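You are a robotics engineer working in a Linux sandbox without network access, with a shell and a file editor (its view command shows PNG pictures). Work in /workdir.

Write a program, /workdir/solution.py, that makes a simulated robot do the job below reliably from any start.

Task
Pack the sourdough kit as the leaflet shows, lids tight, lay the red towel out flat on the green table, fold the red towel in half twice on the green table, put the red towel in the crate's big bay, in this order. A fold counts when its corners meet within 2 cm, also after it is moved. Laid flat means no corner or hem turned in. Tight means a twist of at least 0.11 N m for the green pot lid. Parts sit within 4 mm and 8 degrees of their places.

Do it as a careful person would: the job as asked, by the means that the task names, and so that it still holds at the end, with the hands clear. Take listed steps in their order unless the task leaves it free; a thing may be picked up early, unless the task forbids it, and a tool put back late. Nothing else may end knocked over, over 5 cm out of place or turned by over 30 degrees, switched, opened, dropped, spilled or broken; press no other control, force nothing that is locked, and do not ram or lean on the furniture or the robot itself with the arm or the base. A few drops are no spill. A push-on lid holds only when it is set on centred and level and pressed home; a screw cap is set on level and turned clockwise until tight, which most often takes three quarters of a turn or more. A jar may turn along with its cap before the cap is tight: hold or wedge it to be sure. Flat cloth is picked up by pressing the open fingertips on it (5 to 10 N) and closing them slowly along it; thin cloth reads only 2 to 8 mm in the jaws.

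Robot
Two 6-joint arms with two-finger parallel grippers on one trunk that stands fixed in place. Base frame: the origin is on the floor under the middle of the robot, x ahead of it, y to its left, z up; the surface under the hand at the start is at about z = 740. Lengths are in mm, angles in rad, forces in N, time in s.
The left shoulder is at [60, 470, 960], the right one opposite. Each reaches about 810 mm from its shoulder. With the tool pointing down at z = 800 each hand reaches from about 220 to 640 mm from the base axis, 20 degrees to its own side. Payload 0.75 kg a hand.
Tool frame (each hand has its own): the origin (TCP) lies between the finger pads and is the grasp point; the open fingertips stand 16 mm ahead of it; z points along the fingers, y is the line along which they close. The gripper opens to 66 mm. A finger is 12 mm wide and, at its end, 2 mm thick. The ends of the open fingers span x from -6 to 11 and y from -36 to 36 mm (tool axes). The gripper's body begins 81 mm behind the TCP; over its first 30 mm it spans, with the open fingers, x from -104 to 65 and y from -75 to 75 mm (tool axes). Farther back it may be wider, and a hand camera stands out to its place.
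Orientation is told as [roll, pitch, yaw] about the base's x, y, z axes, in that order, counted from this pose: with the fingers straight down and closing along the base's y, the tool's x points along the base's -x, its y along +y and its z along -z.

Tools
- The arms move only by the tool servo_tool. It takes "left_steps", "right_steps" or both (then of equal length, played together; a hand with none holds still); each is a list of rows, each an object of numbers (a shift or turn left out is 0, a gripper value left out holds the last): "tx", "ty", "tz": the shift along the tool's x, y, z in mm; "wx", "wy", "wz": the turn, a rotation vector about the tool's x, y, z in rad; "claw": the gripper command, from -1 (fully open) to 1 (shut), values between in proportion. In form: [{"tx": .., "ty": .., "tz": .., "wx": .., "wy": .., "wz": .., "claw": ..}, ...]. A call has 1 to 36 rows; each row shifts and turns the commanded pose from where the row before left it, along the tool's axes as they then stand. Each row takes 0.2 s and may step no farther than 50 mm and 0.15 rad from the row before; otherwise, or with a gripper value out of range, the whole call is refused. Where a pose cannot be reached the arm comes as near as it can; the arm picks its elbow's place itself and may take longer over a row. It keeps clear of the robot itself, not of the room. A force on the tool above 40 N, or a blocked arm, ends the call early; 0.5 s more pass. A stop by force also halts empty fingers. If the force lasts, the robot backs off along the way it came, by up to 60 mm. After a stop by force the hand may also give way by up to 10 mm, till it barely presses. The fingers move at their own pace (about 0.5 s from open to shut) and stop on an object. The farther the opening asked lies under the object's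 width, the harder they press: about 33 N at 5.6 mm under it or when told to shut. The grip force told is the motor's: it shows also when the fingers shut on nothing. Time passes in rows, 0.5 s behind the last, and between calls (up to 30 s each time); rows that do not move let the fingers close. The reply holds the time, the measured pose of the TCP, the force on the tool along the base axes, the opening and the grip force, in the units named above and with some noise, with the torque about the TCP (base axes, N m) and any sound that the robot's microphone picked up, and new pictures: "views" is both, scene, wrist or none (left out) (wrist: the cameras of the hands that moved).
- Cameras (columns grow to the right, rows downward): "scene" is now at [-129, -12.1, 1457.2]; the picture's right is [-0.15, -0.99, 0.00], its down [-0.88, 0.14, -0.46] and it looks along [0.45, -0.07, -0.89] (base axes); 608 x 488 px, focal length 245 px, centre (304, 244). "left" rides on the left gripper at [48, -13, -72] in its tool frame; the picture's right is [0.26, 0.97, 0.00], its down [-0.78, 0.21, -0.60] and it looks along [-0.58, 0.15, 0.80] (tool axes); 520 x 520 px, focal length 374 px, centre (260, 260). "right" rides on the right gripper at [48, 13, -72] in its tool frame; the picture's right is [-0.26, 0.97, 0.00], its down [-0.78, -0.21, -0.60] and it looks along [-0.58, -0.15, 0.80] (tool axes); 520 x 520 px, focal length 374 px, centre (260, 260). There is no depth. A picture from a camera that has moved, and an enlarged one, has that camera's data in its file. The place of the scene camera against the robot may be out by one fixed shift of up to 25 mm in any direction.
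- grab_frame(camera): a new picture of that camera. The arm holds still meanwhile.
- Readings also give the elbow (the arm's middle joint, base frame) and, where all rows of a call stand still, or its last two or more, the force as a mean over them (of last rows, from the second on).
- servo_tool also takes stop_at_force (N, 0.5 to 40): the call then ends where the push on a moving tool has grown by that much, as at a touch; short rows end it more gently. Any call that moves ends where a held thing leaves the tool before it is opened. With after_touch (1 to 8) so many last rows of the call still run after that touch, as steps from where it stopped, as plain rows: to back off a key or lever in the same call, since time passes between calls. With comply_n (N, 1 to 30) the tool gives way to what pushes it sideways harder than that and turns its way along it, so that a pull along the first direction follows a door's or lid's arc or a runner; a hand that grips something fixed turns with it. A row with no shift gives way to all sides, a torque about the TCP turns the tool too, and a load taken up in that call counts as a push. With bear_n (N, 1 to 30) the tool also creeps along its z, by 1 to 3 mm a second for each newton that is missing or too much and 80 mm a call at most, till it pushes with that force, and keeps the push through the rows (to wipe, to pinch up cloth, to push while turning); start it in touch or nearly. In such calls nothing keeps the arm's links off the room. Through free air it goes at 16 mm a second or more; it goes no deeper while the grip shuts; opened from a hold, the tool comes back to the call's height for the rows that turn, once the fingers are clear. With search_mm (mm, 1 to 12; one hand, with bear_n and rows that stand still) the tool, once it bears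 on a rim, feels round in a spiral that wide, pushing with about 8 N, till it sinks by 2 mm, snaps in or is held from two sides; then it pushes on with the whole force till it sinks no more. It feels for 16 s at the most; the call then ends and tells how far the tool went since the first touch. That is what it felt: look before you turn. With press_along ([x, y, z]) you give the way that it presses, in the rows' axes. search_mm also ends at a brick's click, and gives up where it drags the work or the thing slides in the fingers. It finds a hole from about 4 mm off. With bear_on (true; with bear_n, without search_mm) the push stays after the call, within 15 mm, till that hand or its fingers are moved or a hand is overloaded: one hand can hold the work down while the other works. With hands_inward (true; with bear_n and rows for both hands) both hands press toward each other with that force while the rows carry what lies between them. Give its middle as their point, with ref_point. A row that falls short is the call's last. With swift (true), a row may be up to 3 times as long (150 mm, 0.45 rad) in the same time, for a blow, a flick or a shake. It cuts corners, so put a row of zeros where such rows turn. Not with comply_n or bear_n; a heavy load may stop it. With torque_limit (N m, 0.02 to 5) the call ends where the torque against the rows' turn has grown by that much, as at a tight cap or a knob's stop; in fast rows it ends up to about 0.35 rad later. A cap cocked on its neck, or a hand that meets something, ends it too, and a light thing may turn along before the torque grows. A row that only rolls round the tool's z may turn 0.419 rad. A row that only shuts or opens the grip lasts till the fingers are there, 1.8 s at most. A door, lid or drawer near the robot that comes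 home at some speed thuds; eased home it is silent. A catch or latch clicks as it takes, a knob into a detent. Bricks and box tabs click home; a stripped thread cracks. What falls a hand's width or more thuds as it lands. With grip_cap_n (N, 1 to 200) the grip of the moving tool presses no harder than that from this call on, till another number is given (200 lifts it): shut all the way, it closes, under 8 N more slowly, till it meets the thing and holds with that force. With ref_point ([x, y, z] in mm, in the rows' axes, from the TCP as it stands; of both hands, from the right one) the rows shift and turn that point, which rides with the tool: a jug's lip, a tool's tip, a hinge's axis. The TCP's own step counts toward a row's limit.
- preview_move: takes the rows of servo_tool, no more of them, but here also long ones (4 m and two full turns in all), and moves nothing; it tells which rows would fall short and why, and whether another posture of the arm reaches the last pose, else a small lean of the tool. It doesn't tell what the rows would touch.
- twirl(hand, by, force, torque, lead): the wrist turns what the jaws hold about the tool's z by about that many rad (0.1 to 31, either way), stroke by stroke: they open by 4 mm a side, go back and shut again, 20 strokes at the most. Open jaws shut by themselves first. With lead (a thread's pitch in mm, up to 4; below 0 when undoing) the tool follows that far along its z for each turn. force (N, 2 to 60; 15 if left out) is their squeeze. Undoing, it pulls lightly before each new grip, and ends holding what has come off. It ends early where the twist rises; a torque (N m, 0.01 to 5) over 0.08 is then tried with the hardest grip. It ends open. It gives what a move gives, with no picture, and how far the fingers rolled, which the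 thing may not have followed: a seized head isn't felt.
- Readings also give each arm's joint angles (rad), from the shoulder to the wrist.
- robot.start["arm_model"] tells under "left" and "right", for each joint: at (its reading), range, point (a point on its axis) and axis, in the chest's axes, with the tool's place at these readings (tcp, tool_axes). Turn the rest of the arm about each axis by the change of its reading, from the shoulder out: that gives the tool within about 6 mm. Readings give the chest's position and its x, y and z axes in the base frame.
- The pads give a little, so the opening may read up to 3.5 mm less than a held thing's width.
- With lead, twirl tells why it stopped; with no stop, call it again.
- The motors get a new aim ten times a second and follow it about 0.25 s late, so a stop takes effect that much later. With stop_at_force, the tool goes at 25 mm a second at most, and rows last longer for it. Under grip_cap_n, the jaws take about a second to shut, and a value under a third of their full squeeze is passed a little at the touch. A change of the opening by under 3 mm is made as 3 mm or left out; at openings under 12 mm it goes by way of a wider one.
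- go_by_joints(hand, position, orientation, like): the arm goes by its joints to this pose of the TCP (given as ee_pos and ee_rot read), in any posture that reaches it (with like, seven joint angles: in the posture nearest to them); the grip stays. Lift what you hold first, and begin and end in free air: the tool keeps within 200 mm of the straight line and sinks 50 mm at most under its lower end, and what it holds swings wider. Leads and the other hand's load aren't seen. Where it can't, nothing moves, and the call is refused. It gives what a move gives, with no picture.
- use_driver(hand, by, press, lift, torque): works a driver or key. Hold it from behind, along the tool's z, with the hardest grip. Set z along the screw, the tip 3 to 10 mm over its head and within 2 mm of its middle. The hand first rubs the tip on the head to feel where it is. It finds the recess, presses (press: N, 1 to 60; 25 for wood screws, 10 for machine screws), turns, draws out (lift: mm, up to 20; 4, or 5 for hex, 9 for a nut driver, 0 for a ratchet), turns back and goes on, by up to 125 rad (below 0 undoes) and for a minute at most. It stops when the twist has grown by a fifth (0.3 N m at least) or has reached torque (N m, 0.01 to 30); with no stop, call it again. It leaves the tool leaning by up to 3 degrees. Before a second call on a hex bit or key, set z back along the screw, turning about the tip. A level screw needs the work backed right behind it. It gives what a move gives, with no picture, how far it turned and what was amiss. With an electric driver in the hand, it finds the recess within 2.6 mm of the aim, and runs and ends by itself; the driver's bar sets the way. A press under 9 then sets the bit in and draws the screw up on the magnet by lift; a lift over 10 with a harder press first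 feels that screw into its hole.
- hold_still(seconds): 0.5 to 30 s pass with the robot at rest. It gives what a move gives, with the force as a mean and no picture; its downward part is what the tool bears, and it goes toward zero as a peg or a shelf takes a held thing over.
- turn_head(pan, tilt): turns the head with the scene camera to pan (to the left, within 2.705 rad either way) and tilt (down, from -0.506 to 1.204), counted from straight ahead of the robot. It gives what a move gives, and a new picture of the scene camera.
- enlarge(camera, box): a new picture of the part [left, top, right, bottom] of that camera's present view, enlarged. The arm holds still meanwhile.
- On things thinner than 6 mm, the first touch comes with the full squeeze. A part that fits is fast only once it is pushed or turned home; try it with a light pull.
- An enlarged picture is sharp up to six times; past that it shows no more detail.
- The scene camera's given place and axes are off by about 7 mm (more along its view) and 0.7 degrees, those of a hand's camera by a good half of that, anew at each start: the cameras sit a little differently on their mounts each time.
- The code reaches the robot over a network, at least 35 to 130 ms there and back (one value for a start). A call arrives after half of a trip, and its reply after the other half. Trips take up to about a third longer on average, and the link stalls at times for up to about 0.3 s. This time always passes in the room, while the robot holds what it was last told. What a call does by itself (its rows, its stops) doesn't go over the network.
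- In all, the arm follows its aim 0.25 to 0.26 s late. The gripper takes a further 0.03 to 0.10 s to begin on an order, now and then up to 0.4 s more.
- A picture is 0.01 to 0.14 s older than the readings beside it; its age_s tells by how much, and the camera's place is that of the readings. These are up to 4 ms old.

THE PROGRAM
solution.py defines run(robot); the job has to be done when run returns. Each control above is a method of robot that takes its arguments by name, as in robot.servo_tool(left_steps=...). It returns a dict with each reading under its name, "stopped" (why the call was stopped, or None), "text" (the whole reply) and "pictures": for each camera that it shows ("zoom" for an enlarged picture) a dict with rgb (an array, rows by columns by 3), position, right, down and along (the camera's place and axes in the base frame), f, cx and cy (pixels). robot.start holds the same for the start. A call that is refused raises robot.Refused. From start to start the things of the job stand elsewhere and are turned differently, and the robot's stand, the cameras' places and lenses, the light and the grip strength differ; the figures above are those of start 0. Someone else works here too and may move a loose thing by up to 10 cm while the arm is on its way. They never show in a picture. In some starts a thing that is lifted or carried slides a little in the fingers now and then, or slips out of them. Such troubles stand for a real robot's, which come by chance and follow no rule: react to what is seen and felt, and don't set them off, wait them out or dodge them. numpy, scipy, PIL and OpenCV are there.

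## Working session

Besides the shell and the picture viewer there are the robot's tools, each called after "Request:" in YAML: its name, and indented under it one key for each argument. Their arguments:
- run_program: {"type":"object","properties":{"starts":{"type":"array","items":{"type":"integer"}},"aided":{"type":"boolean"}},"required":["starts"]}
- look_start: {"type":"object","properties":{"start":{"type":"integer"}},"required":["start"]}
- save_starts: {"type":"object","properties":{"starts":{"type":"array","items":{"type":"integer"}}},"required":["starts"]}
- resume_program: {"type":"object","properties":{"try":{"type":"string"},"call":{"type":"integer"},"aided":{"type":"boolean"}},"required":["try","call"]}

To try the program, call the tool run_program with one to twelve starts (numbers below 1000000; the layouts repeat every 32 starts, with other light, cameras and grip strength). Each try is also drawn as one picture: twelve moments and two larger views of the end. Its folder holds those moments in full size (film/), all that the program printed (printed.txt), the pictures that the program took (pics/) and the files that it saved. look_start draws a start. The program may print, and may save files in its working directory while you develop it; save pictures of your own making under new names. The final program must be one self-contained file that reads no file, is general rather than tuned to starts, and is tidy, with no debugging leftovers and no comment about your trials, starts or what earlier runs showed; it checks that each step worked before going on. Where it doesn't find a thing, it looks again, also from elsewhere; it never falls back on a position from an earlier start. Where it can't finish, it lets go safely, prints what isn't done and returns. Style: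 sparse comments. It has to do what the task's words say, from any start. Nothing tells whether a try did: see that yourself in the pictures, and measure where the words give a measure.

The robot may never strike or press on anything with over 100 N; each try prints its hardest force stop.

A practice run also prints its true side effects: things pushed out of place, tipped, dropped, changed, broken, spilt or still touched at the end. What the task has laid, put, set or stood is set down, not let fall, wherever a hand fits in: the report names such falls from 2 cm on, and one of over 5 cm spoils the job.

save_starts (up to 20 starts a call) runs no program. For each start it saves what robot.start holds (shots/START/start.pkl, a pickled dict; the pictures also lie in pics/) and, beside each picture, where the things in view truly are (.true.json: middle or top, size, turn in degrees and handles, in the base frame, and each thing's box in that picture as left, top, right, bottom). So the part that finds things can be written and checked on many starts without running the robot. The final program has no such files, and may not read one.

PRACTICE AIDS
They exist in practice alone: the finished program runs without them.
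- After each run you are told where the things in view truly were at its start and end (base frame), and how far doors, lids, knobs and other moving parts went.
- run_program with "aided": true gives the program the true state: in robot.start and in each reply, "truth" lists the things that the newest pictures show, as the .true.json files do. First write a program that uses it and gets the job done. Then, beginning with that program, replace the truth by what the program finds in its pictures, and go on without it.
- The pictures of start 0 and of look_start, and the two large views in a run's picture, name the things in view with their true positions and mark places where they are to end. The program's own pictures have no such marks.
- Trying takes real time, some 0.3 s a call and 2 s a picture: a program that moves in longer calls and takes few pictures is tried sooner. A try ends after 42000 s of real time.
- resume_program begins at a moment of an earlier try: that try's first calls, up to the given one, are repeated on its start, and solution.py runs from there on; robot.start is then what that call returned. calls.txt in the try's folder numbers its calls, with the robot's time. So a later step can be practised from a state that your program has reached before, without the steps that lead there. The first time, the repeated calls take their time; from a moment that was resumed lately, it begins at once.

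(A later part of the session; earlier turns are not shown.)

```bash
cd /workdir && cat src/60_kit.py
```

```text
# ---------------------------------------------------------------- packing the kit

CRATE_CORNERS = np.array([[-126, -195, 0], [126, -195, 0], [126, 195, 0], [-126, 195, 0.0]])
CRATE_BASE = CRATE_CORNERS * (0.45, 0.6, 0) - 25 * Y  # what has to stay over the table
LEANS = 0, 10, 20, 27, 34, 40, 46
HOLE_DEPTH = Crate.DECK - Crate.FLOOR
ASIDE = np.array([-0.4, 1, 0])  # the way out of the towel's lane


def holding(part, lean):
    """The pose of a part in the tool frame when the tool leans that many degrees from its axis."""
    height = max(part.height - 20, 27.5) if part.height > 20 else 7 + lean / 30 if part.is_round else 13
    R = downward(0, lean * DEG)
    return inverse(pose(height * Z - R @ PAD, R))


def holding_blade(lean):
    """The same for the standing scraper, held by one end; below 0 the hand's camera is on top."""
    R = downward(np.pi * (lean < 0), lean * DEG)
    return inverse(pose([-28, 0, 46] - R @ PAD, R))


def holding_flat(lean, end):
    """The same for the scraper lying flat, held by its long edges near one end."""
    R = spin(-np.pi / 2 * X) @ downward(np.pi * (lean * end > 0), lean * DEG)
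    return inverse(pose([18 * end, abs(lean) / 8 - 1.8, 30] - R @ TIP, R))


def dragged(C, point, by):
    """Where a crate at C comes to when it is dragged a short way by a point of it."""
    centre = carry(C, -30 * Y)
    lever = np.cross(Z, carry(C, point) - centre) / 160
    shift = np.linalg.solve(np.eye(3) + np.outer(lever, lever), by)
    return pose(centre + shift, spin(lever @ shift / 160 * Z)) @ pose(-centre) @ C


class Packer:
    def __init__(self, rig, scene):
        self.rig, self.scene = rig, scene

    def seat(self, part):
        return self.scene.crate.T @ part.seat

    def relief(self, part):
        """What is in the way of the hand that moves this part."""
        return Relief(self.scene, part, *[pot for pot, lid in zip(self.scene.pots, self.scene.lids) if lid is part])

    def holds(self, part, source, target):
        if part is self.scene.rest:
            return [holding(part, lean) @ turn for lean in range(-36, 46, 9) for turn in (pose(), HALF_TURN)]
        if part is self.scene.scraper:
            return ([holding_blade(lean) for lean in (43, -38)] if tilt(source) < 1 else
                    [holding_flat(lean, end) for lean in range(-35, 46, 10) for end in (1, -1)])
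        if target[2, 3] > TABLE + 4 and tilt(target) < 1:
            return [holding(part, lean) for lean in LEANS[:1 if part is self.scene.lids[0] else 4] if tilt(source) < 1]
        leans = LEANS if tilt(source) < 1 else np.outer((38, 46, 54, 62, 75, 90, 105, 120, 135), (1, -1)).ravel()
        return [holding(part, lean) for lean in leans]

    def transfer(self, relief, arm, part, *places):
        """The cost and the hold of the arm's best way to take the part at the first place and bring it to the last."""
        best = np.inf, None
        for hold in self.holds(part, places[0], places[-1]):
            cost = 0
            for place, play in zip(places, (22, 10)):
                if cost < best[0]:
                    effort, T = relief.best_pose(arm, part, place, hold, play)
                    cost += effort if T is None or part is self.scene.scraper else effort + 20 * (np.pi - tilt(T))
            best = min(best, (cost, hold), key=first)
        return best

    def free_spots(self, relief, room, count=40):
        """Free places on the table, those first that both arms reach best."""
        free = (relief.heights < TABLE + 1) & self.scene.on_table(GRID, 10)
        space = ndimage.distance_transform_edt(free)[::4, ::4] * CELL
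        spots, space = GRID[::4, ::4][space > room], space[space > room]
        beyond = [np.maximum(norm((spots - arm.shoulder)[:, :2], axis=1) - 570, 0) for arm in self.rig.arms]
        spots = spots[np.argsort(beyond[0] + 1.3 * beyond[1] - 2 * np.minimum(space, room + 25))]
        for _ in range(count):
            if len(spots):
                yield standing(spots[0])
                spots = spots[norm(spots - spots[0], axis=1) > 30]

    def waypoints(self, relief, part):
        """Places on the table from which the part is better off, each with the cost of going on from there."""
        right, fallen = self.rig.right, tilt(part.T) > 1
        for spot in itertools.chain(self.free_spots(relief, part.radius + 14, 25), self.free_spots(relief, part.radius + 4, 25)):
            onward = self.transfer(relief, right, part, spot, self.seat(part))[0]
            distance, now = (norm((T[:3, 3] - right.shoulder)[:2]) for T in (spot, part.T))
            if fallen or norm(spot[:3, 3] - part.foot) > 30 and (onward < np.inf or distance < now - 40):
                yield (onward if onward < np.inf else max(distance - 400, 150)), spot
        for spot in self.free_spots(relief, part.height / 2 + 22, 25 * fallen):
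            for arm in self.rig.arms:
                yield 250, part.posed(spot[:3, 3] + part.radius * Z, arm.radial(spot[:3, 3]) - np.pi / 2, True)

    def next_hop(self, part):
        """The arm, the hold and the place (None for its seat) of the part's next move."""
        relief, right = self.relief(part), self.rig.right
        best, tried = (*self.transfer(relief, right, part, part.T, self.seat(part)), right, None), 0
        for onward, spot in self.waypoints(relief, part):
            if best[0] < 45 + 8 * tried:
                break
            for arm in self.rig.arms:
                effort, hold = self.transfer(relief, arm, part, part.T, spot)
                best = min(best, (35 + effort + onward, hold, arm, spot), key=first)
                tried += hold is not None
        cost, hold, arm, spot = best
        if hold is None:
            raise Trouble(f'no hand can take the {part.name}')
        log('hop', part.name, part.foot, arm.side, 'lean %.0f' % (180 - tilt(hold) / DEG), 'to', spot if spot is None else spot[:3, 3], 'cost %.0f' % cost)  #DBG
        return arm, hold, spot

    def take(self, arm, part, hold):
        """Picks the part up, unless the hand's camera shows it to lie otherwise; tells which."""
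        before = part.T
        T = None if hold is None else self.relief(part).best_pose(arm, part, part.T, hold, 22)[1]
        if T is None:
            raise Trouble(f'the {part.name} cannot be reached')
        rise = max(part.top + 14 - carry(T, TIP)[2], 24)
        self.rig.park([other for other in self.rig.arms if other is not arm])
        arm.grip(part.girth(hold) + 22)
        Relief(self.scene).travel({arm: shifted(T, rise * Z)})
        self.scene.sight(arm, part)
        change = gap(before, settled(before, part.T) if part.is_round else part.T)
        if norm(change[:3]) > 7 or norm(change[3:]) > 0.25:
            return False
        T = nudged(before, change) @ inverse(before) @ T
        truth(part)  #DBG
        arm.go(shifted(T, (rise - 6) * Z), shifted(T, 14 * Z), speed=70)
        if arm.lower(shifted(T, -2 * Z) if part.top - carry(T, TIP)[2] < 5 else T, stride=5, push=8) > 5:
            raise Trouble(f'the fingers do not pass the {part.name}')
        if arm.miss(T)[2] < -2.5:
            arm.go(T, speed=20, rest=1)
        log('taking', part.name, arm.miss(T))  #DBG
        self.clasp(arm, part)
        arm.go(shifted(T, 18 * Z), speed=50)
        arm.check_load()
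        return True

    def clasp(self, arm, part):
        hold = inverse(arm.tool) @ part.T
        girth, middle = part.girth(hold), carry(hold, part.height / 2 * Z)
        arm.grip(girth + 9)
        arm.grip(0, 3)
        log('took', part.name, arm.width)  #DBG
        if not max(girth - 6, 1) < arm.width < girth + 3:
            raise Trouble(f'the fingers missed the {part.name}')
        if not part.is_round:
            across = hold[:3, np.abs(hold[1, :3]).argmax()]
            hold = pose(middle, spin(np.cross(across, np.sign(across[1]) * Y))) @ pose(-middle) @ hold
        arm.load, arm.hold, part.was_held = part, shifted(hold, -middle[1] * Y), True

    def release(self, arm, away=40 * Z):
        if arm.load:
            arm.load.T = arm.tool @ arm.hold
        arm.load = None
        arm.grip(min(arm.width + 11, OPEN), 2)
        arm.go(shifted(arm.tool, away), speed=120)

    def over_spot(self, relief, arm, spot):
        """The cost and the tool pose of having the load just over the spot, even if the fingertips stand out below it."""
        return relief.best_pose(arm, arm.load, shifted(spot, 8 * Z), arm.hold, 8)

    def put_down(self, arm, spot):
        part = arm.load
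        relief = Relief(self.scene, part)
        T = self.over_spot(relief, arm, spot)[1]
        if T is None:
            raise Trouble(f'no room to set the {part.name} down')
        relief.travel({arm: shifted(T, 8 * Z)})
        self.scene.sight(arm)
        spot = settled(T @ arm.hold, spot)
        T = spot @ inverse(arm.hold)
        arm.go(shifted(T, 7 * Z), speed=50)
        arm.lower(shifted(T, -2 * Z), arm.hold[:3, 3], stride=4, push=5)
        log('put', part.name, arm.miss(T))  #DBG
        self.release(arm)
        truth(part)  #DBG
        part.T = spot

    def over_seat(self, arm, height):
        """Brings the held part over its seat and looks at both; returns the tool pose that seats it."""
        part, crate = arm.load, self.scene.crate
        for _ in range(4):
            relief, before = self.relief(part), crate.T
            T = relief.best_pose(arm, part, self.seat(part), arm.hold, 8)[1]
            if T is None:
                raise Trouble(f'the seat of the {part.name} cannot be reached')
            if norm(arm.miss(T)[:2]) < 15:
                arm.go(shifted(arm.tool, (height - arm.miss(T)[2]) * Z), shifted(T, height * Z), speed=70, rest=2)
                arm.check_load()
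            else:
                Relief(self.scene, part).travel({arm: shifted(T, height * Z)})
            if self.scene.sight(arm, crate)[crate] < 0.5:
                self.scene.follow_moved_crate()
            elif norm(self.seat(part)[:3, 3] - carry(before, part.seat[:3, 3])) < 8:
                truth(part)  #DBG
                return crate.T @ inverse(before) @ T
        raise Trouble('the crate keeps moving')

    def insert(self, arm):
        """Lowers the held pot, brush or lid into its seat."""
        part = arm.load
        depth = 11 if part in self.scene.lids else HOLE_DEPTH
        for attempt in range(9):
            T = self.over_seat(arm, depth + 22)
            T = settled(T @ arm.hold, self.seat(part)) @ inverse(arm.hold)
            goal = shifted(T, 1.4 * (attempt % 4 > 0) * heading(2.3 * attempt + 0.6) - 2 * Z)
            arm.go(shifted(goal, (depth + 15) * Z), speed=50)
            left = arm.lower(goal, arm.hold[:3, 3], push=5.5, gate=depth + 3.5) - 2
            log('inserted', part.name, attempt, '%.1f' % left)  #DBG
            seated(self, part)  #DBG
            arm.check_load()
            if left < depth - 4:
                return
        raise Trouble(f'the {part.name} does not go into its seat')

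    def push(self, arm, forces):
        """Presses down ever harder till a lid snaps on; tells whether it did."""
        start = arm.aim = arm.tool
        for force in forces:
            if 'snap' in self.rig.sounds or not arm.press(force, start):
                break
            log('  press', force, arm.miss(start), self.rig.reply['right_ft_force'])  #DBG
            if arm.miss(start)[2] < -5:
                break
        arm.press(0, arm.tool)
        return 'snap' in self.rig.sounds

    def press_lid(self, arm):
        """Presses the lid home, first as it is held, then with the shut fingertips."""
        part = arm.load
        snapped = self.push(arm, (8, 14, 20))
        seated(self, part)  #DBG
        self.release(arm, 32 * Z)
        if not snapped:
            arm.grip(0)
            T = shifted(arm.tool, carry(self.seat(part), part.height * Z) - carry(arm.tool, TIP))
            arm.go(shifted(T, 12 * Z), speed=50)
            arm.lower(T, push=4)
            snapped = self.push(arm, (14, 20, 25, 30, 34))
            seated(self, part)  #DBG
            arm.go(shifted(T, 40 * Z), speed=120)
        if not snapped:
            raise Trouble(f'the {part.name} does not snap on')

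    def regrip_lid(self, arm, part):
        """Takes the lid on its pot anew, with the hand upright and turned back."""
        arm.grip(OPEN)
        arm.go(shifted(arm.tool, 20 * Z), speed=80)
        arm.roll(-2.6 - arm.angles[5], 0.35)
        R = downward(bearing(-arm.tool[:3, 0]))
        T = pose(self.seat(part)[:3, 3] + 9 * Z - R @ (1, 0, PAD[2]), R)
        arm.go(shifted(T, 14 * Z), speed=60)
        arm.lower(T, stride=4, push=12)
        log('  regrasp', arm.miss(T))  #DBG
        arm.grip(0, 3)

    def screw_lid(self, arm):
        """Turns the lid on, bearing down so that the pot turns along only once the lid is tight."""
        part, twists, tight = arm.load, [], False
        for force in (12, 15, 18, 21, 24):
            if twists or tilt(arm.tool) < 176 * DEG or arm.angles[5] > 2:
                self.regrip_lid(arm, part)
            start = arm.aim = arm.tool
            arm.press(force, start)
            while arm.angles[5] < 2.3 and not tight:
                twists.append(abs(arm.roll(0.42)['right_ft_torque'][2]))
                log('  turn %.2f' % arm.angles[5], arm.miss(start, 0 * Z), twists[-1], arm.width, [(t['yaw'], t['foot_top_z'][0], t['tilt']) for t in map(DBG['truth'].get, ('green pot lid', 'starter pot')) if t])  #DBG
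                tight = len(twists) > 12 and min(twists[-3:]) > np.percentile(twists, 35) + 0.14
            arm.aim = arm.tool
            arm.press(0, arm.tool)
            if tight:
                break
        self.release(arm)
        if not tight:
            raise Trouble(f'the {part.name} does not come tight')

    def blade_hold(self):
        """The cost and the hold of the right hand's best way to put the scraper into its slot."""
        part = self.scene.scraper
        return self.transfer(self.relief(part), self.rig.right, part, self.seat(part))

    def hand_over(self, giver, taker, hold):
        """The hands meet over the middle of the table, and the taker grips the scraper's free end."""
        part, relief = giver.load, self.relief(giver.load)
        hold = max((hold, hold @ HALF_TURN), key=lambda hold: norm(gap(inverse(hold), inverse(giver.hold))[:3]))
        R = Rotation.align_vectors([[0, -arm.sign, -1.1] for arm in (giver, taker)], [giver.hold[2, :3], hold[2, :3]])[0]
        place = pose([390, 0, TABLE], R.as_matrix())
        place[2, 3] += max(relief.depths(carry(place, next(part.corners())))[-1] + 25, 80)
        relief.travel({giver: place @ inverse(giver.hold)})
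        self.scene.check_blade(giver)
        T = part.T @ inverse(hold)
        taker.grip(34)
        relief.travel({taker: T @ pose(-70 * Z)})
        giver.check_load()
        taker.go(T @ pose(-25 * Z), speed=70)
        taker.go(T, speed=40, rest=1)
        log('handover', taker.miss(T), giver.strain(giver.tool), taker.strain(T))  #DBG
        part.T = giver.tool @ giver.hold
        self.clasp(taker, part)
        self.release(giver, -70 * giver.tool[:3, 2])
        self.scene.check_blade(taker)
        self.rig.park([giver])

    def pass_scraper(self):
        """Brings the scraper by way of the left hand into the right; tells whether it lay where it was expected."""
        part, left, right = self.scene.scraper, self.rig.left, self.rig.right
        _, hold, arm = min(((*self.transfer(self.relief(part), arm, part, part.T), arm) for arm in self.rig.arms), key=first)
        if not self.take(arm, part, hold):
            return False
        if arm is right:
            self.hand_over(right, left, holding_blade(43))
        self.hand_over(left, right, self.blade_hold()[1])
        return True

    def slot_in(self, arm):
        """Sets the scraper into the slot at a slant, the corner under the fingers first."""
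        part, in_view = arm.load, arm.tool
        for aside in (0, 0, 1, -1, 0, 1.8, -1.8, .5, -.5, 0):
            self.over_seat(arm, HOLE_DEPTH + 30)
            seen = self.scene.check_blade(arm)
            seat = self.seat(part)
            T = (seat if seat[:3, 0] @ part.T[:3, 0] > 0 else seat @ HALF_TURN) @ inverse(arm.hold)
            ahead = unit(T[:3, 2] * (1, 1, 0))
            across = np.cross(ahead, Z)
            point = carry(inverse(T), seat[:3, 3] - 40 * ahead)
            goal = shifted(slanted(T, point), 3 * ahead + aside * across + (HOLE_DEPTH - 5) * Z)
            arm.go(shifted(goal, 20 * Z), speed=50)
            left = arm.lower(goal, point, gate=9)
            log('corner', aside, '%.1f' % left)  #DBG
            if left < 2 and arm.lower(shifted(slanted(T, point), 1.5 * Z), point) < 3:
                arm.go(shifted(T, 2 * Z), speed=20, touching=True)
                return
            seated(self, part)  #DBG
            if not seen:
                Relief(self.scene, part).travel({arm: in_view})
                self.scene.check_blade(arm)
        raise Trouble('the scraper does not go into its slot')

    def feel_blade(self, arm):
        """Shuts the fingers just over the slot, where they meet the scraper only if it stands askew."""
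        part = arm.load
        self.release(arm)
        T = shifted(arm.tool, carry(self.seat(part), (part.height + 7.5) * Z) - arm.tip)
        arm.go(shifted(T, 14 * Z), speed=60)
        arm.lower(T, push=12)
        arm.grip(0, 2)
        askew = arm.width > 1
        log('felt', arm.miss(T), arm.width)  #DBG
        self.release(arm)
        if askew:
            raise Trouble('the scraper stands askew in its slot')

    def reach_gap(self, C):
        """How far the holes of a crate at C lie outside the right arm's easy reach."""
        holes = norm((carry(C, [(x, y, 0) for x, y, _ in Crate.HOLES]) - self.rig.right.shoulder)[:, :2], axis=1)
        return max(holes[0] - 555, holes.max() - 580, 290 - holes.min(), 0)

    def shortfall(self, C):
        """The same, and how nearly the slot points at the shoulder, which would leave the wrist straight."""
        askew = abs(C[:3, 1] @ heading(self.rig.right.radial(carry(C, Crate.SLOT))))
        return self.reach_gap(C) + 120 * max(0.55 - askew, 0) * (self.scene.scraper not in self.scene.packed)

    def crate_is_handy(self):
        return self.reach_gap(self.scene.crate.T) < 12 and (self.scene.scraper in self.scene.packed or self.blade_hold()[0] < 32)

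    def plan_drag(self, shortfall, base):
        """The tool poses of the drag by a wall that best makes up the crate's shortfall and keeps its base on the table."""
        scene, arm = self.scene, self.rig.right
        relief, whole = Relief(scene, scene.crate, *scene.packed), Relief(scene, scene.crate)
        rim = np.vstack([line(a, b, Z, 10)[:, 0] for a, b in zip(CRATE_CORNERS, np.roll(CRATE_CORNERS, 1, 0))])
        walls = [(x, 192.5, 0) for x in (-85, -40, 0, 40, 85)] + [(x, y, 90) for x in (-123.5, 123.5) for y in (-30, 20, 90, 155)]
        room = max(relief.depths(carry(scene.crate.T, rim) + Z)[1], 0)
        options = []
        for (x, y, yaw), half in itertools.product(walls, (0, 180)):
            grasp = pose((x, y, 26), downward((yaw + half) * DEG)) @ pose(-PAD)
            effort = whole.cost(arm, scene.crate.T @ grasp, hand_points(34))
            for way in map(heading, np.arange(0, 360, 20) * DEG) if effort < np.inf else ():
                C, path = scene.crate.T, [scene.crate.T @ grasp]
                for distance in range(15, 230, 15):
                    C = dragged(C, (x, y, 0), 15 * way)
                    path = path + [C @ grasp]
                    if (not scene.on_table(carry(C, base)).all() or arm.strain(path[-1]) > 0.8
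                            or relief.depths(carry(C, rim) + Z)[1] > room):
                        break
                    pushed = way @ unit(carry(C, -30 * Y) - path[-1][:3, 3])
                    options.append((effort / 2 + distance * (1.3 + 0.3 * pushed) + 6 * shortfall(dragged(C, (x, y, 0), -12 * way)), path))
        if not options:
            raise Trouble('the crate cannot be drawn nearer')
        return min(options, key=first)[1]

    def drag_crate(self, shortfall, base=0.9 * CRATE_CORNERS):
        scene, arm, crate = self.scene, self.rig.right, self.scene.crate
        path, before = self.plan_drag(shortfall, base), crate.T
        log('drag', path[0][:3, 3], tw(gap(path[0], path[-1])), shortfall(crate.T), shortfall(path[-1] @ inverse(path[0]) @ crate.T), 'crate to', (path[-1] @ inverse(path[0]) @ crate.T)[:3, 3])  #DBG
        arm.grip(34)
        Relief(scene).travel({arm: shifted(path[0], 40 * Z)})
        if scene.sight(arm, crate)[crate] < 0.3 or norm(crate.foot - before[:3, 3]) > 10:
            raise Trouble('the crate is no longer where it was')
        path = [crate.T @ inverse(before) @ T for T in path]
        arm.go(shifted(path[0], 12 * Z), speed=70)
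        if arm.lower(path[0], stride=5, push=8) > 6:
            raise Trouble('the fingers do not pass the wall of the crate')
        arm.grip(0, 3)
        self.rig.follow({arm: path + [shifted(path[-1], (path[-1] - path[-2])[:3, 3] / 3)]}, touching=True)
        log('drawn', arm.miss(path[-1]), arm.width, self.rig.reply['right_ft_force'])  #DBG
        arm.go(arm.tool, touching=True)
        arm.grip(20)
        self.release(arm)

    def place_crate(self, places, within):
        """Drags the crate till it stands at one of these places, each given by x, y and yaw."""
        def shortfall(C):
            beyond = max(norm((carry(C, Crate.BAY) - self.rig.right.shoulder)[:2]) - 540, 0)
            return beyond + np.hypot(norm(goals[:, :2] - C[:2, 3], axis=1), 230 * wrap(goals[:, 2] - bearing(C[:3, 0]))).min()

        goals = np.array([place for place in places if self.scene.on_table(carry(standing(place, place[2]), CRATE_BASE), 8).all()])
        for tolerance in range(within, within + 26, 2):
            if shortfall(self.scene.crate.T) < tolerance:
                return
            try:
                self.drag_crate(shortfall, CRATE_BASE)
            except Trouble as trouble:
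                log('TROUBLE', trouble)  #DBG
                self.let_go()
            self.scene.survey()
            truth(self.scene.crate)  #DBG
        raise Trouble('the crate does not go where it is needed')

    def push_crate_aside(self):
        """Makes room for the towel, with the bay toward it and within reach."""
        limit = max(self.scene.table.foot[1] - 245, -210)
        self.place_crate([(x, y - carry(standing((0, 0), yaw), CRATE_CORNERS)[:, 1].max(), yaw)
                          for x in range(455, 560, 15) for y in limit - np.arange(0, 70, 15) for yaw in np.arange(-9, 28, 3) * DEG], 18)

    def fetch_crate(self):
        """Brings the bay where both hands reach it, with the pots to its right."""
        self.place_crate([(376 + 6.5 * slant, 2.2 * slant - 306, slant * DEG) for slant in range(17, 26)], 12)

    def move_rest(self, places, is_done):
        rest, arm = self.scene.rest, self.rig.left
        for _ in range(6):
            if rest.T is None or is_done(rest.T):
                return
            try:
                relief = self.relief(rest)
                options = [(*self.transfer(relief, arm, rest, rest.T, place), place) for place in places]
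                _, hold, place = min(options, key=lambda option: option[0] - option[2][:3, 3] @ ASIDE)
                if self.take(arm, rest, hold):
                    self.put_down(arm, place)
            except Trouble as trouble:
                log('TROUBLE', trouble)  #DBG
                self.let_go()
            self.scene.survey()
            truth(rest)  #DBG
        raise Trouble('the scraper rest cannot be moved')

    def set_rest_aside(self):
        """Takes the scraper's rest out of the towel's way."""
        near, left, _ = carry(self.scene.table.T, [-350, 600, 0])
        corner = np.array([max(near + 55, 295), min(left - 32, 500), TABLE])
        places = [standing(corner + (x, -22 * abs(np.sin(yaw)), 0), yaw) for x in (0, 70, 140) for yaw in np.arange(8) * np.pi / 4]
        self.move_rest(places, lambda T: T[:3, 3] @ ASIDE > min(corner @ ASIDE - 30, 240))

    def put_rest_back(self):
        home = self.scene.home
        self.move_rest([home], lambda T: norm(gap(home, T)[:3]) < 15 and norm(gap(home, T)[3:]) < 10 * DEG)

    def fetch(self, part):
        """Gets the part into the right hand, by way of the table where one hand cannot do it."""
        for _ in range(8):
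            if part is self.scene.scraper:
                if self.pass_scraper():
                    return
                continue
            arm, hold, spot = self.next_hop(part)
            if self.take(arm, part, hold):
                if spot is None:
                    return
                self.put_down(arm, spot)
        raise Trouble(f'the {part.name} cannot be brought to its seat')

    def advance(self, part):
        arm, lids = self.rig.right, self.scene.lids
        if part is self.scene.scraper:
            self.fetch(part)
            self.slot_in(arm)
            self.feel_blade(arm)
        elif part in lids or norm(part.foot - self.seat(part)[:3, 3]) > 4:
            self.fetch(part)
            self.rig.sounds = ''
            self.insert(arm)
            finish = self.screw_lid if part is lids[0] else self.press_lid if part in lids else self.release
            finish(arm)
        log('DONE', part.name)  #DBG
        seated(self, part)  #DBG
        self.scene.packed.append(part)
        self.scene.follow_crate()

    def let_go(self):
        """Sets down whatever the hands hold, and lifts them clear."""
        for arm in sorted(self.rig.arms, key=lambda arm: bool(arm.load)):
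            if arm.load:
                relief = Relief(self.scene, arm.load)
                spots = list(self.free_spots(relief, arm.load.radius + 14))
                spots += [arm.load.posed(spot[:3, 3] + arm.load.width / 2 * Z, yaw, True) for spot in spots for yaw in range(6)]
                with contextlib.suppress(Trouble, ValueError):
                    self.put_down(arm, min(spots, key=lambda T: self.over_spot(relief, arm, T)[0] + 99 * tilt(T)))
            if arm.load or arm.tool[2, 3] < 860:
                self.release(arm)
            self.rig.park([arm])

    def pack(self):
        scene, drags = self.scene, 0
        for _ in range(len(scene.parts) + 20):
            part = next((part for part in scene.parts if part not in scene.packed), None)
            if part is None:
                return
            try:
                scene.search()
                if part.T is None:
                    raise Trouble(f'the {part.name} is nowhere to be seen')
                if drags < 5 and not self.crate_is_handy():
                    drags += 1
                    self.drag_crate(self.shortfall)
                else:
                    self.advance(part)
            except Trouble as trouble:
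                log('TROUBLE', trouble)  #DBG
                self.let_go()
            scene.survey(part)
            truth(part); truth(scene.crate)  #DBG
        raise Trouble('not packed: ' + ', '.join(part.name for part in scene.parts if part not in scene.packed))
```

```bash
cd /workdir && cat dev/dbg.py; cat dev/chain.py; cat src/30_kin.py
```

```text
def draw(view, things, others=(), scale=1):
    I = cv2.resize(np.uint8(view.rgb[..., ::-1] * (0.6 + 0.4 * view.clear[..., None])), None, fx=scale, fy=scale, interpolation=cv2.INTER_CUBIC)
    for t in things:
        if t.T is None: continue
        P, u, n = trace(view, t, others)
        if len(P) < 2: continue
        o, s = probe(view, t.tint, u, n, 2)
        for a, oo, ss in zip(u, o, s):
            cv2.circle(I, tuple(int(x) for x in ((a + .5) * scale - .5) * 16), 14, (255, 255, 0) if ss > .3 and abs(oo) < 1.5 else (0, 0, 255), -1, cv2.LINE_AA, 4)
    return I


import sys as _sys, pickle as _pickle, time as _time, os as _os
np.set_printoptions(precision=1, suppress=True, linewidth=220)
DBG = {'n': 0, 'truth': {}, 't': 0, 'out': None, 'log': None, 'offline': False, 't0': _time.time()}
TRUE_NAMES = {'crate': 'sourdough kit crate', 'green pot': 'starter pot', 'yellow pot': 'flour pot', 'purple pot': 'seed pot', 'blue pot': 'salt pot', 'brush': 'round flour brush',
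              'scraper': 'small bowl scraper', 'green lid': 'green pot lid', 'yellow lid': 'yellow pot lid', 'purple lid': 'purple pot lid', 'blue lid': 'blue pot lid'}
def tw(g): return g * [1, 1, 1, 1 / DEG, 1 / DEG, 1 / DEG]
def log(*a):
    if DBG['offline']: return print(*a)
    if DBG['out'] is None: DBG['out'] = open('out.txt', 'w', buffering=1)
    print(f"{DBG['n']} {DBG['t']:.0f}s", *a, file=DBG['out'])
def record(name, k, r):
    DBG['n'] += 1; DBG['t'] = r.get('time_s', DBG['t'])
    for t in r.get('truth') or []: DBG['truth'][t['name']] = t
    if DBG['offline']: return
    if DBG['log'] is None: DBG['log'] = open('log.pkl', 'wb')
    _pickle.dump((name, k, {a: b for a, b in r.items() if a != 'pictures'}, _time.time() - DBG['t0']), DBG['log']); DBG['log'].flush()
    odd = {a: b for a, b in r.items() if not a.startswith(('left_', 'right_', 'chest', 'head')) and 'joints allow' not in a and 'times; it has' not in a and a != 'taken' and not a.startswith(('stops so', 'stopped in')) and a not in ('pictures', 'text', 'truth', 'time_s') and b is not None}
    if odd: log('  !', name, odd)
def show(tag, view, things=(), others=()):
    if not DBG['offline']: cv2.imwrite(f"d{DBG['n']:04d}_{tag}.jpg", draw(view, things, others))
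def truth(thing, raw=False):
    t = DBG['truth'].get(TRUE_NAMES.get(thing.name, thing.name))
    if raw: return log('  RAW', t)
    if t and thing.T is not None:
        log('  TRUE', thing.name, t['centre'], 'tilt', t['tilt'], 'yaw', t['yaw'], 'est-true', thing.middle - t['centre'] - DBG.get('gauge', 0), 'tilt %.1f' % (tilt(thing.T) / DEG), 'yaw %.1f' % (bearing(thing.T[:3, 0]) / DEG), {k: v for k, v in t.items() if k not in ('name', 'centre', 'size', 'yaw', 'tilt', 'foot_top_z')})
def gauge(scene):
    t = DBG['truth'].get('green table')
    if t: DBG['gauge'] = scene.table.foot - t['top']; log('gauge', DBG['gauge'])
def seated(packer, part):
    t = DBG['truth'].get(TRUE_NAMES.get(part.name, part.name)); c = DBG['truth'].get('sourdough kit crate')
    if t and c:
        C = standing(c['centre'], bearing(packer.scene.crate.T[:3, 0]))
        log('  SEAT', part.name, np.array(t['centre']) - carry(C @ part.seat, part.height / 2 * Z), 'tilt', t['tilt'], 'yaw', t['yaw'], 'z', t['foot_top_z'], 'crate', c['centre'][:2], c['yaw'], 'F', packer.rig.reply['right_ft_force'])
def snap(rig, tag, cams=()):
    if DBG['offline']: return
    u = rig.head.project(np.array([470, 60, 830.]))
    rgb = rig.call('enlarge', camera='scene', box=[u[0] - 115, u[1] - 92, u[0] + 115, u[1] + 92])['pictures']['zoom']['rgb']
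    cv2.imwrite(f"s{DBG['n']:04d}_{tag}.jpg", np.asarray(rgb)[..., ::-1])
    cloth(tag)
    for c in cams:
        cv2.imwrite(f"s{DBG['n']:04d}_{tag}_{c}.jpg", np.asarray(rig.call('grab_frame', camera=c)['pictures'][c]['rgb'])[..., ::-1])
def cloth(tag=''):
    t = DBG['truth'].get('red towel')
    if t: log('  CLOTH', tag, np.int32(t['own_corners']).tolist(), t['lies_open'], t['top_z'], {k: v for k, v in t.items() if k not in ('name', 'centre', 'corners', 'own_corners', 'lies_open', 'top_z', 'box')})
def show_outline(view, o):
    if DBG['offline']: return
    I = np.uint8(view.rgb[..., ::-1]).copy()
    for p in view.project(o.points[::3]): cv2.circle(I, tuple(map(int, p)), 1, (255, 255, 0), -1)
    for t in o.tips:
        a, b = view.project(np.array([t.point, t.point + 25 * t.out]))
        cv2.line(I, tuple(map(int, a)), tuple(map(int, b)), (0, 255, 255), 2); cv2.putText(I, '%.0f' % (t.angle / DEG), tuple(map(int, b)), 0, .7, (0, 255, 255), 2)
        if t.hem is not None: cv2.line(I, tuple(map(int, a)), tuple(map(int, view.project(t.point + 45 * t.hem))), (255, 0, 0), 3)
    I = cv2.copyMakeBorder(I, 0, 0, 0, max(660 - I.shape[1], 0), 0)
    x = int(np.clip(view.project(o.points).mean(0)[0] - 330, 0, I.shape[1] - 660))
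    cv2.imwrite(f"s{DBG['n']:04d}_look.jpg", I[:, x:x + 660])
    log('  look', 'area %.3f flaw %.1f' % (o.area, o.flaw()), o.sides, np.int32(o.corners[:, :2]).tolist(), [(np.int32(t.point[:2]).tolist(), int(t.angle / DEG)) for t in o.tips]); cloth()
    _pickle.dump((cv2.imencode('.png', np.uint8(view.rgb + .5))[1], view.T, view.f, view.centre + .5, DBG['truth'].get('red towel'), DBG.get('gauge')), open(f"v{DBG['n']:04d}.pkl", 'wb'))
def checkpoint(scene, tag, **more):
    rig = scene.rig
    st = dict(arms=[{k: v for k, v in vars(a).items() if k not in ('rig', 'load')} for a in rig.arms], head=(rig.head.T, rig.head.f, rig.head.centre + .5, rig.head.size),
              things={t.name: t.T for t in [scene.table, scene.crate, scene.rest] + scene.parts}, packed=[t.name for t in scene.packed], towel=scene.towel, leaflet=scene.leaflet, more=more, gauge=DBG.get('gauge', 0))
    _pickle.dump(st, open(f"ck_{DBG['n']:04d}_{tag}.pkl", 'wb')); log('CHECKPOINT', tag)
def restore(robot):
    import base64, zlib
    S = _pickle.loads(zlib.decompress(base64.b64decode(STATE)))
    now = robot.hold_still(seconds=0.5)['time_s']; st = S[min(S, key=lambda t: abs(t + 0.7 - now))]; log('RESUME', st['more']['name'], now)
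    rig = Rig.__new__(Rig); rig.robot, rig.reply, rig.sounds = robot, robot.start, ''
    rig.arms = rig.left, rig.right = Arm.__new__(Arm), Arm.__new__(Arm)
    for a, d in zip(rig.arms, st['arms']): vars(a).update(d, rig=rig, load=None)
    T, f, c, size = st['head']; rig.head = View(np.zeros((size[1], size[0], 3)), T, f, c)
    rig.call('hold_still', seconds=0.5)
    s = Scene(rig)
    for t in [s.table, s.crate, s.rest] + s.parts: t.T = st['things'][t.name]
    s.packed = [t for t in s.parts if t.name in st['packed']]; s.towel, s.leaflet = st['towel'], st['leaflet']; DBG['gauge'] = st['gauge']
    return rig, s, st['more']
# 2D hanging cloth: many variants at once (PBD); reports the end's angle from horizontal at touchdown
import numpy as np
def simulate(ways, L, tau, damp, EI, N=9, dt=1e-3, T=None, film=False):
    """ways: (B, K, 2) hand waypoints every 0.2 s (mm); tau, damp, EI: (B,)"""
    B, K, _ = ways.shape; h = L / N; g = 9810.
    P = ways[:, :1] + np.arange(N + 1)[None, :, None] * np.array([0, -h]); V = np.zeros_like(P); a = ways[:, 0].copy(); b = a.copy()
    w = np.ones(N + 1); w[0] = 0; w[-1] = 2
    res = np.full((B, 5), np.nan); frames = []
    for i in range(int(((T or K * .2 + .5)) / dt)):
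        t = i * dt; k = min(int(t / .2), K - 2); f = min(t / .2 - k, 1); aim = ways[:, k] * (1 - f) + ways[:, k + 1] * f
        a += (aim - a) * (dt / tau)[:, None]; b += (a - b) * dt / .04
        D = np.diff(P, axis=1); th = np.arctan2(D[..., 0], -D[..., 1]); kap = (np.diff(th, axis=1) + np.pi) % (2 * np.pi) - np.pi
        M = EI[:, None] * np.clip(kap, -.7, .7); n = np.stack([np.cos(th), np.sin(th)], -1) / h
        tq = np.zeros((B, N)); tq[:, :-1] += M; tq[:, 1:] -= M
        F = np.zeros_like(P); F[:, 1:] += tq[..., None] * n; F[:, :-1] -= tq[..., None] * n
        V += dt * (F * w[:, None] - damp[:, None, None] * V); V[..., 1] -= g * dt
        Q = P + dt * V; Q[:, 0] = b
        for it in range(3):
            for s in (0, 1):
                d = Q[:, s + 1::2] - Q[:, s:-1:2]; l = np.linalg.norm(d, axis=-1, keepdims=True); c = d * (1 - h / l) / (w[s + 1::2] + w[s:-1:2])[:, None]
                Q[:, s:-1:2] += c * w[s:-1:2, None]; Q[:, s + 1::2] -= c * w[s + 1::2, None]
        pen = np.maximum(-Q[..., 1], 0); new = (pen[:, -3:] > 0).any(1) & np.isnan(res[:, 0])
        res[new] = np.c_[90 + np.degrees(th[:, -1]), 90 + np.degrees(th[:, -2]), V[:, -1], P[:, -1, 0]][new]
        Q[..., 1] += pen; Q[..., 0] -= np.clip(Q[..., 0] - P[..., 0], -.6 * pen, .6 * pen)
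        V = (Q - P) / dt; P = Q
        if film and i % 50 == 0: frames.append(P.copy())
    return res, P, frames
VAR = np.array([(tau, d, e) for tau in (.03, .1, .18) for d in (1., 4.) for e in (9810 * 20 * 1.5,)])
def trial(W, L, film=False):
    K = max(map(len, W)); W = np.array([list(w) + [w[-1]] * (K - len(w)) for w in W], float)
    r, P, fr = simulate(np.repeat(W, len(VAR), 0), L, *np.tile(VAR, (len(W), 1)).T, N=round(L / 20), film=film)
    return r.reshape(len(W), len(VAR), 5), P, fr
if __name__ == '__main__':
    np.set_printoptions(precision=0, suppress=True, linewidth=200)
    W = [[(0, 195), (25, 170), (50, 150), (75, 125), (100, 100), (125, 75), (150, 50), (175, 25)],
         [(0, 195), (110, 150), (200, 60), (225, 30)],
         [(0, 195), (130, 140), (220, 45), (235, 25)],
         [(150, 200), (60, 200), (-30, 200), (85, 160), (185, 60), (215, 30)],
         [(200, 200), (80, 200), (-40, 200), (70, 150), (160, 50), (200, 30)],
         [(200, 200), (80, 200), (-40, 200), (50, 110), (140, 40), (190, 25)],
         [(80, 200), (-40, 200), (-10, 190), (90, 100), (180, 40), (210, 25)],
         [(100, 200), (50, 200), (0, 200), (40, 170), (70, 130), (100, 90), (135, 55), (175, 25)]]
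    r, P, _ = trial(W, 180)
    for w, x in zip(W, r): print(w); print('  end', x[:, 0], 'next', x[:, 1], 'vx', x[:, 2], 'vz', x[:, 3], 'x', x[:, 4])
# ---------------------------------------------------------------- arm geometry

UPPER = np.array([59.4, 0, 300.0])
LINKS = (0 * Z, UPPER, 300 * Z, 0 * Z, 199.7 * Z, 0 * Z)
AXES = (Z, Y, Y, Z, Y, Z)
REACH = 602.0


def forward(shoulder, q):
    """The tool pose and its Jacobian."""
    p, R, joints = shoulder, np.eye(3), []
    for axis, link, angle in zip(AXES, LINKS, q):
        joints.append((p, R @ axis))
        R = R @ spin(axis * angle)
        p = p + R @ link
    return pose(p, R), np.array([np.r_[np.cross(axis, p - at), axis] for at, axis in joints]).T


def wrist(T):
    return carry(T, -LINKS[4])


def backward(shoulder, T):
    w = wrist(T) - shoulder
    a, b = norm(UPPER), norm(LINKS[2])
    d = min(norm(w), a + b - 0.01)
    rise = np.arccos((a * a + d * d - b * b) / (2 * a * d))
    bend = np.arccos((d * d - a * a - b * b) / (2 * a * b))
    crook = np.arctan2(UPPER[0], UPPER[2])
    q = [bearing(w), np.arctan2(norm(w[:2]), w[2]) - rise - crook, bend + crook]
    R = (spin(q[0] * Z) @ spin((q[1] + q[2]) * Y)).T @ T[:3, :3]
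    return np.array(q + [bearing(R[:, 2]), np.arccos(np.clip(R[2, 2], -1, 1)), np.arctan2(R[2, 1], -R[2, 0])])


def weight_moments(q):
    """Roughly what each joint bears of the arm's weight, in N m."""
    T, J = forward(0 * Z, q)
    hand = J[2] + np.cross(J[3:].T, -110 * T[:3, 2])[:, 2]
    upper, fore = (spin(q[1] * Y) @ UPPER)[0], 300 * np.sin(q[1] + q[2])
    return (-7 * hand + [0, 12 * upper + 4 * fore, 4 * fore, 0, 0, 0]) / 1000
```

```bash
cd /workdir && cat src/50_scene.py | head -200; ls runs | tail -40 | tr '\n' ' '; ls runs/031_start55 | tr '\n' ' ' | tail -c 2500
```

```text
# ---------------------------------------------------------------- what is on the table

POTS = (('green', 52, 62), ('yellow', 47, 56), ('purple', 42, 50), ('blue', 37, 44))
CELL = 4.0
GRID = np.stack(np.meshgrid(np.arange(140, 1080, CELL), np.arange(-920, 800, CELL), TABLE, indexing='ij'), -1)[:, :, 0]
STILL = spread(.4, .4, 0, 0, 0, .1)
LOOSE = spread(12, 12, 0, 0, 0, 8)
HALF_TURN = pose(R=spin(np.pi * Z))


def disk(radius):
    return cv2.getStructuringElement(cv2.MORPH_ELLIPSE, (2 * radius + 1,) * 2)


def morph(mask, operation, radius):
    return cv2.morphologyEx(np.uint8(mask), operation, disk(radius)) > 0


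def cells(points):
    return np.clip(np.rint((points[..., :2] - GRID[0, 0, :2]) / CELL), 0, np.array(GRID.shape[:2]) - 1).astype(np.int32)


def footprint(points):
    hull = cv2.convexHull(cells(points)[:, ::-1].copy())
    return cv2.fillConvexPoly(np.zeros(GRID.shape[:2], np.float32), hull, 1.0)


class Scene:
    """The things on the table, as last seen."""

    def __init__(self, rig):
        self.rig = rig
        self.table, self.crate = Table(), Crate()
        self.pots, self.lids = [], []
        for (tint, width, height), (x, y, _) in zip(POTS, Crate.HOLES):
            r = width / 2
            self.pots.append(Thing(tint + ' pot', tint, [drum(r + .1, .4, height - 14), drum(r - 2.6, 20, height - 1.3)],
                                   [((0, 0, height), r - 4.6)], pose([x, y, Crate.FLOOR])))
            self.lids.append(Thing(tint + ' lid', tint, [drum(r + .85, 0, 14.5)],
                                   seat=pose([x, y, Crate.FLOOR + height - 11])))
        self.brush = Thing('brush', 'wood', [drum(18.3, .4, 22), drum(19, 22, 31.5), drum(12.5, 42, 53.5)],
                           seat=pose([*Crate.HOLES[4][:2], Crate.FLOOR]))
        self.scraper = Thing('scraper', 'white', [block((-40, -2, 0), (40, 2, 60))],
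                             seat=pose(Crate.SLOT + Crate.FLOOR * Z))
        self.rest = Thing('scraper rest', 'wood', [block((-40, -20, 0), (40, 20, 6)), block((-36, -7, 6), (36, 7, 18))])
        self.rest.width, self.rest.turns = 14, 1
        self.parts = [self.scraper, self.brush] + self.pots + self.lids
        self.packed = []
        self.towel = self.leaflet = self.home = None

    @property
    def known(self):
        return [thing for thing in [self.crate, self.rest] + self.parts if thing.T is not None]

    def on_table(self, points, margin=0.0):
        return (np.abs(carry(inverse(self.table.T), points)[..., :2]) < self.table.solids[0][1][:2] - margin).all(-1)

    def overview(self):
        low, high, _ = self.table.solids[0]
        corners = [[x, y, z] for x, z in ((low[0] - 15, 0), (high[0], 45)) for y in (low[1] - 20, high[1] + 20)]
        return self.rig.overview(carry(self.table.T, corners), 1080)

    def find_table(self, pan, nod):
        """Finds the table and the crate, and from their edges the scene camera's true pose."""
        self.rig.face(pan, nod)
        head = self.rig.head
        patches = blobs(morph(sample(head.tint('table'), head.project(GRID)) > 0.5, cv2.MORPH_OPEN, 3), 10000)
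        if not patches:
            raise Trouble('the green table is not in view')
        low, high = np.percentile(GRID[patches[0]], (0.5, 99.5), axis=0)
        self.table.T = standing([high[0] - 345, (low[1] + high[1]) / 2])
        view = self.overview()
        doubt, free = spread(1, 1, 20, 1.5, 1.5, 1.5), spread(80, 80, 0, 0, 0, 0)
        align(view, {self.table: free}, (), doubt, (40, 30, 20, 10, 6, 3), head.T)
        self.find_crate(view)
        align(view, {self.table: free, self.crate: LOOSE}, [self.crate], doubt, (4, 2, 2), head.T)
        head.T = view.T
        return view

    def best_place(self, view, thing, guesses, reach=24):
        """Tries the guessed poses and leaves the thing at the best; returns how well it fits there."""
        options = []
        others = self.known
        for thing.T in guesses:
            score, shift = match(view, [(thing.tint, trace(view, thing, others))], reach)
            middle = thing.middle
            options.append((score, shifted(thing.T, view.onto(view.project(middle) + shift, middle[2]) - middle)))
        fits = []
        for score, thing.T in sorted(options, key=lambda option: -option[0])[:4]:
            found = align(view, {thing: LOOSE}, others)[0][thing]
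            if thing is self.crate:
                fits.append(((score + found) / 2, thing.T))
            else:
                found = align(view, {thing: LOOSE}, others, reaches=(2, 2), any_edge=True)[0][thing]
                fits.append(((score + 3 * found) / 4 * overlap(view, thing, others), thing.T))
        score, thing.T = max(fits, key=first, default=(0, None))
        return score

    def find_crate(self, view):
        warm = (np.abs(view.chroma - np.float32([.28, -.42])) < (.21, .32)).all(2).astype(np.float32)
        plan = (sample(warm, view.project(GRID + 18 * Z)) > 0.5) & self.on_table(GRID)
        guesses = []
        for patch in blobs(morph(ndimage.binary_fill_holes(plan), cv2.MORPH_OPEN, 4), 2000)[:1]:
            centre, (a, b), angle = cv2.minAreaRect(np.float32(GRID[patch][:, :2]))
            guesses = [standing(centre, (angle + 90 * (a > b) + half + more) * DEG)
                       for half in (0, 180) for more in (-4, -2, 0, 2, 4)]
        if self.crate.T is not None:
            guesses.append(self.crate.T)
        if self.best_place(view, self.crate, guesses) < 0.35:
            raise Trouble('the crate is not in view')
        self.follow_crate()

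    def follow_crate(self):
        for part in self.packed:
            part.T = self.crate.T @ part.seat

    def ground(self, point):
        """The height of what lies under the point."""
        x, y, _ = carry(inverse(self.crate.T), point)
        if abs(x) < 126 and abs(y) < 195:
            return TABLE + (Crate.DECK if y < -65 else Crate.FLOOR)
        return TABLE + 3 * (self.towel[tuple(cells(point))] > 30)

    def postures(self, view, part, pixel, fallen):
        """The poses in which the part may stand or lie where that pixel shows it."""
        rise = part.width / 2 if fallen else part.height / 2 + 6 * (part is self.scraper and not part.was_held)
        z = TABLE + Crate.DECK
        for _ in range(2):
            z = min(z, self.ground(view.onto(pixel, z + rise)))
        middle = view.onto(pixel, z + rise)
        if not self.on_table(middle) or any(norm(other.middle - middle) < 30 for other in self.known
                                            if other.tint == part.tint and other is not self.crate):
            return []
        yaws = range(-180, 0, 15) if not part.is_round else range(0, 360, 20) if fallen else [0]
        return [part.posed(middle, yaw * DEG, fallen) for yaw in yaws]

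    def find_part(self, view, part, pixels=None, trust=0.1):
        """Looks for the part where it was, and standing or lying at the pixels or at any patch of its tint."""
        options = [({'wood': 0.48, 'white': 0.33}.get(part.tint, 0.24), None)]
        if pixels is None:
            marked = morph(view.tint(part.tint) > 0.5, cv2.MORPH_OPEN, 1)
            sizes, centres = cv2.connectedComponentsWithStats(np.uint8(marked))[2:]
            pixels = centres[(sizes[:, 4] > 120) & (sizes[:, 4] < 15000)]
        if part.T is not None:
            options.append((self.best_place(view, part, [part.T], 30) + trust, part.T))
        for fallen in (False, True)[:1 + (part.height > 20)]:
            part.T = None
            guesses = [T for pixel in pixels for T in self.postures(view, part, pixel, fallen)]
            if part.was_held and part in self.parts and not fallen:
                guesses.append(self.crate.T @ part.seat)
            options.append((self.best_place(view, part, guesses) - fallen * (0.04 if part.was_held else 0.15), part.T))
        log('  find', part.name, [round(float(o[0]), 2) for o in options[1:]])  #DBG
        part.T = max(options, key=first)[1]

    def find_rest(self, view):
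        """Its home is where it last stood with the scraper in it."""
        blade, before = self.scraper.T, self.rest.T
        if blade is not None and not self.scraper.was_held and tilt(blade) < 0.5:
            self.rest.T = self.home = shifted(blade, -6 * Z)
        elif before is not None:
            self.find_part(view, self.rest)
            found = before if self.rest.T is None else self.rest.T
            self.rest.T = found if found[:3, 0] @ before[:3, 0] > 0 else found @ HALF_TURN

    def find_clutter(self, view):
        """Estimates the heights of the towel and of the leaflet, which leans away from its foot."""
        inside = self.on_table(GRID, 12)
        self.towel = np.zeros(GRID.shape[:2], np.float32)
        red = (sample(view.tint('red'), view.project(GRID + 12 * Z)) > 0.5) & inside
        for patch in blobs(morph(red, cv2.MORPH_CLOSE, 4), 300):
            self.towel[patch] = np.minimum(15 + 1.5 * CELL * ndimage.distance_transform_edt(patch), 60)[patch]
        self.leaflet = np.zeros_like(self.towel)
        white = (sample(view.tint('white'), view.project(GRID)) > 0.5) & inside
        for patch in blobs(morph(morph(white, cv2.MORPH_CLOSE, 1), cv2.MORPH_OPEN, 2), 1200):
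            behind = np.cumsum(footprint(GRID[patch]), axis=0) * CELL
            self.leaflet = np.maximum(self.leaflet, np.minimum(2.8 * behind, 280), dtype=np.float32)

    def check_seat(self, view, part):
        """Takes a part off the packed ones if it clearly lies somewhere else."""
        self.find_part(view, part, trust=0.35)
        if part.T is not None and norm(part.middle - carry(self.crate.T @ part.seat, part.height / 2 * Z)) > 35:
            log('UNPACKED', part.name)  #DBG
            self.packed.remove(part)
        self.follow_crate()

    def look_around(self):
        """A picture of the table that shows the crate, with the head turned anew if need be."""
        if self.table.T is not None:
            with contextlib.suppress(Trouble):
                view = self.overview()
                self.find_crate(view)
                return view
        for pan, nod in ((0.0, 0.85), (-0.25, 0.95), (0.25, 0.75)):
            with contextlib.suppress(Trouble):
                return self.find_table(pan, nod)
        raise Trouble('the green table with the crate is nowhere to be seen')

    def survey(self, handled=None):
        """Looks at the whole table with the arms out of the way."""
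        self.rig.park()
028_start13 028_start14 028_start19 028_start20 028_start24 028_start25 028_start31 028_start5 029.py 029_start10 030.py 030_start10 031.py 031_start34 031_start35 031_start38 031_start39 031_start41 031_start44 031_start48 031_start49 031_start50 031_start53 031_start55 031_start61 032.py 032_start1 032_start10 032_start14 032_start19 032_start24 032_start25 032_start33 032_start42 032_start46 032_start51 032_start56 032_start57 src_031 src_032 ey.jpg d2171_survey.jpg d2182_survey.jpg d2193_survey.jpg d2204_survey.jpg d2215_survey.jpg d2226_survey.jpg d2237_survey.jpg d2248_survey.jpg d2259_survey.jpg d2270_survey.jpg d2281_survey.jpg d2292_survey.jpg d2303_survey.jpg d2314_survey.jpg d2325_survey.jpg d2336_survey.jpg d2347_survey.jpg d2358_survey.jpg d2369_survey.jpg d2380_survey.jpg d2391_survey.jpg d2402_survey.jpg d2413_survey.jpg d2424_survey.jpg d2435_survey.jpg d2446_survey.jpg d2457_survey.jpg d2468_survey.jpg d2479_survey.jpg d2490_survey.jpg d2501_survey.jpg d2512_survey.jpg d2523_survey.jpg d2534_survey.jpg d2545_survey.jpg d2556_survey.jpg d2567_survey.jpg d2578_survey.jpg d2589_survey.jpg d2600_survey.jpg d2611_survey.jpg d2622_survey.jpg d2633_survey.jpg d2644_survey.jpg d2655_survey.jpg d2666_survey.jpg d2677_survey.jpg d2688_survey.jpg d2699_survey.jpg d2710_survey.jpg d2719_survey.jpg d2728_survey.jpg d2737_survey.jpg d2746_survey.jpg d2752_survey.jpg d2755_left.jpg d2764_left.jpg d2779_survey.jpg film film.png log.pkl out.txt pics printed.txt s0759_look.jpg s0761_look.jpg s0770_look.jpg s0774_look.jpg s0776_look.jpg s0788_look.jpg s0792_look.jpg s0797_look.jpg s0809_look.jpg s0813_look.jpg s0818_look.jpg s0830_look.jpg s0834_look.jpg s0839_look.jpg s0841_look.jpg s0851_lifted.jpg s0855_hung.jpg s0857_laid.jpg s0863_look.jpg s0871_look.jpg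 s0879_look.jpg s0881_look.jpg s0891_lifted.jpg s0895_hung.jpg s0897_laid.jpg s0902_look.jpg s0910_look.jpg s0912_look.jpg s0922_lifted.jpg s0927_hung.jpg s0929_laid.jpg s0934_look.jpg s0942_look.jpg s0948_ploughed.jpg s0948_ploughed_left.jpg s0954_ploughed.jpg s0954_ploughed_left.jpg s0959_look.jpg s1007_look.jpg s1021_hung.jpg s1023_laid.jpg s1034_look.jpg s1042_look.jpg s1049_ploughed.jpg s1049_ploughed_right.jpg s1055_ploughed.jpg s1055_ploughed_right.jpg s1060_look.jpg s1155_look.jpg s1157_look.jpg s1167_look.jpg s1171_look.jpg s1173_look.jpg s1187_look.jpg s1191_look.jpg s1196_look.jpg s1207_look.jpg s1211_look.jpg s1216_look.jpg s1225_look.jpg s1227_look.jpg s1238_lifted.jpg s1242_hung.jpg s1244_laid.jpg solution.py start.pkl v0759.pkl v0761.pkl v0770.pkl v0774.pkl v0776.pkl v0788.pkl v0792.pkl v0797.pkl v0809.pkl v0813.pkl v0818.pkl v0830.pkl v0834.pkl v0839.pkl v0841.pkl v0863.pkl v0871.pkl v0879.pkl v0881.pkl v0902.pkl v0910.pkl v0912.pkl v0934.pkl v0942.pkl v0959.pkl v1007.pkl v1034.pkl v1042.pkl v1060.pkl v1155.pkl v1157.pkl v1167.pkl v1171.pkl v1173.pkl v1187.pkl v1191.pkl v1196.pkl v1207.pkl v1211.pkl v1216.pkl v1225.pkl v1227.pkl 
```

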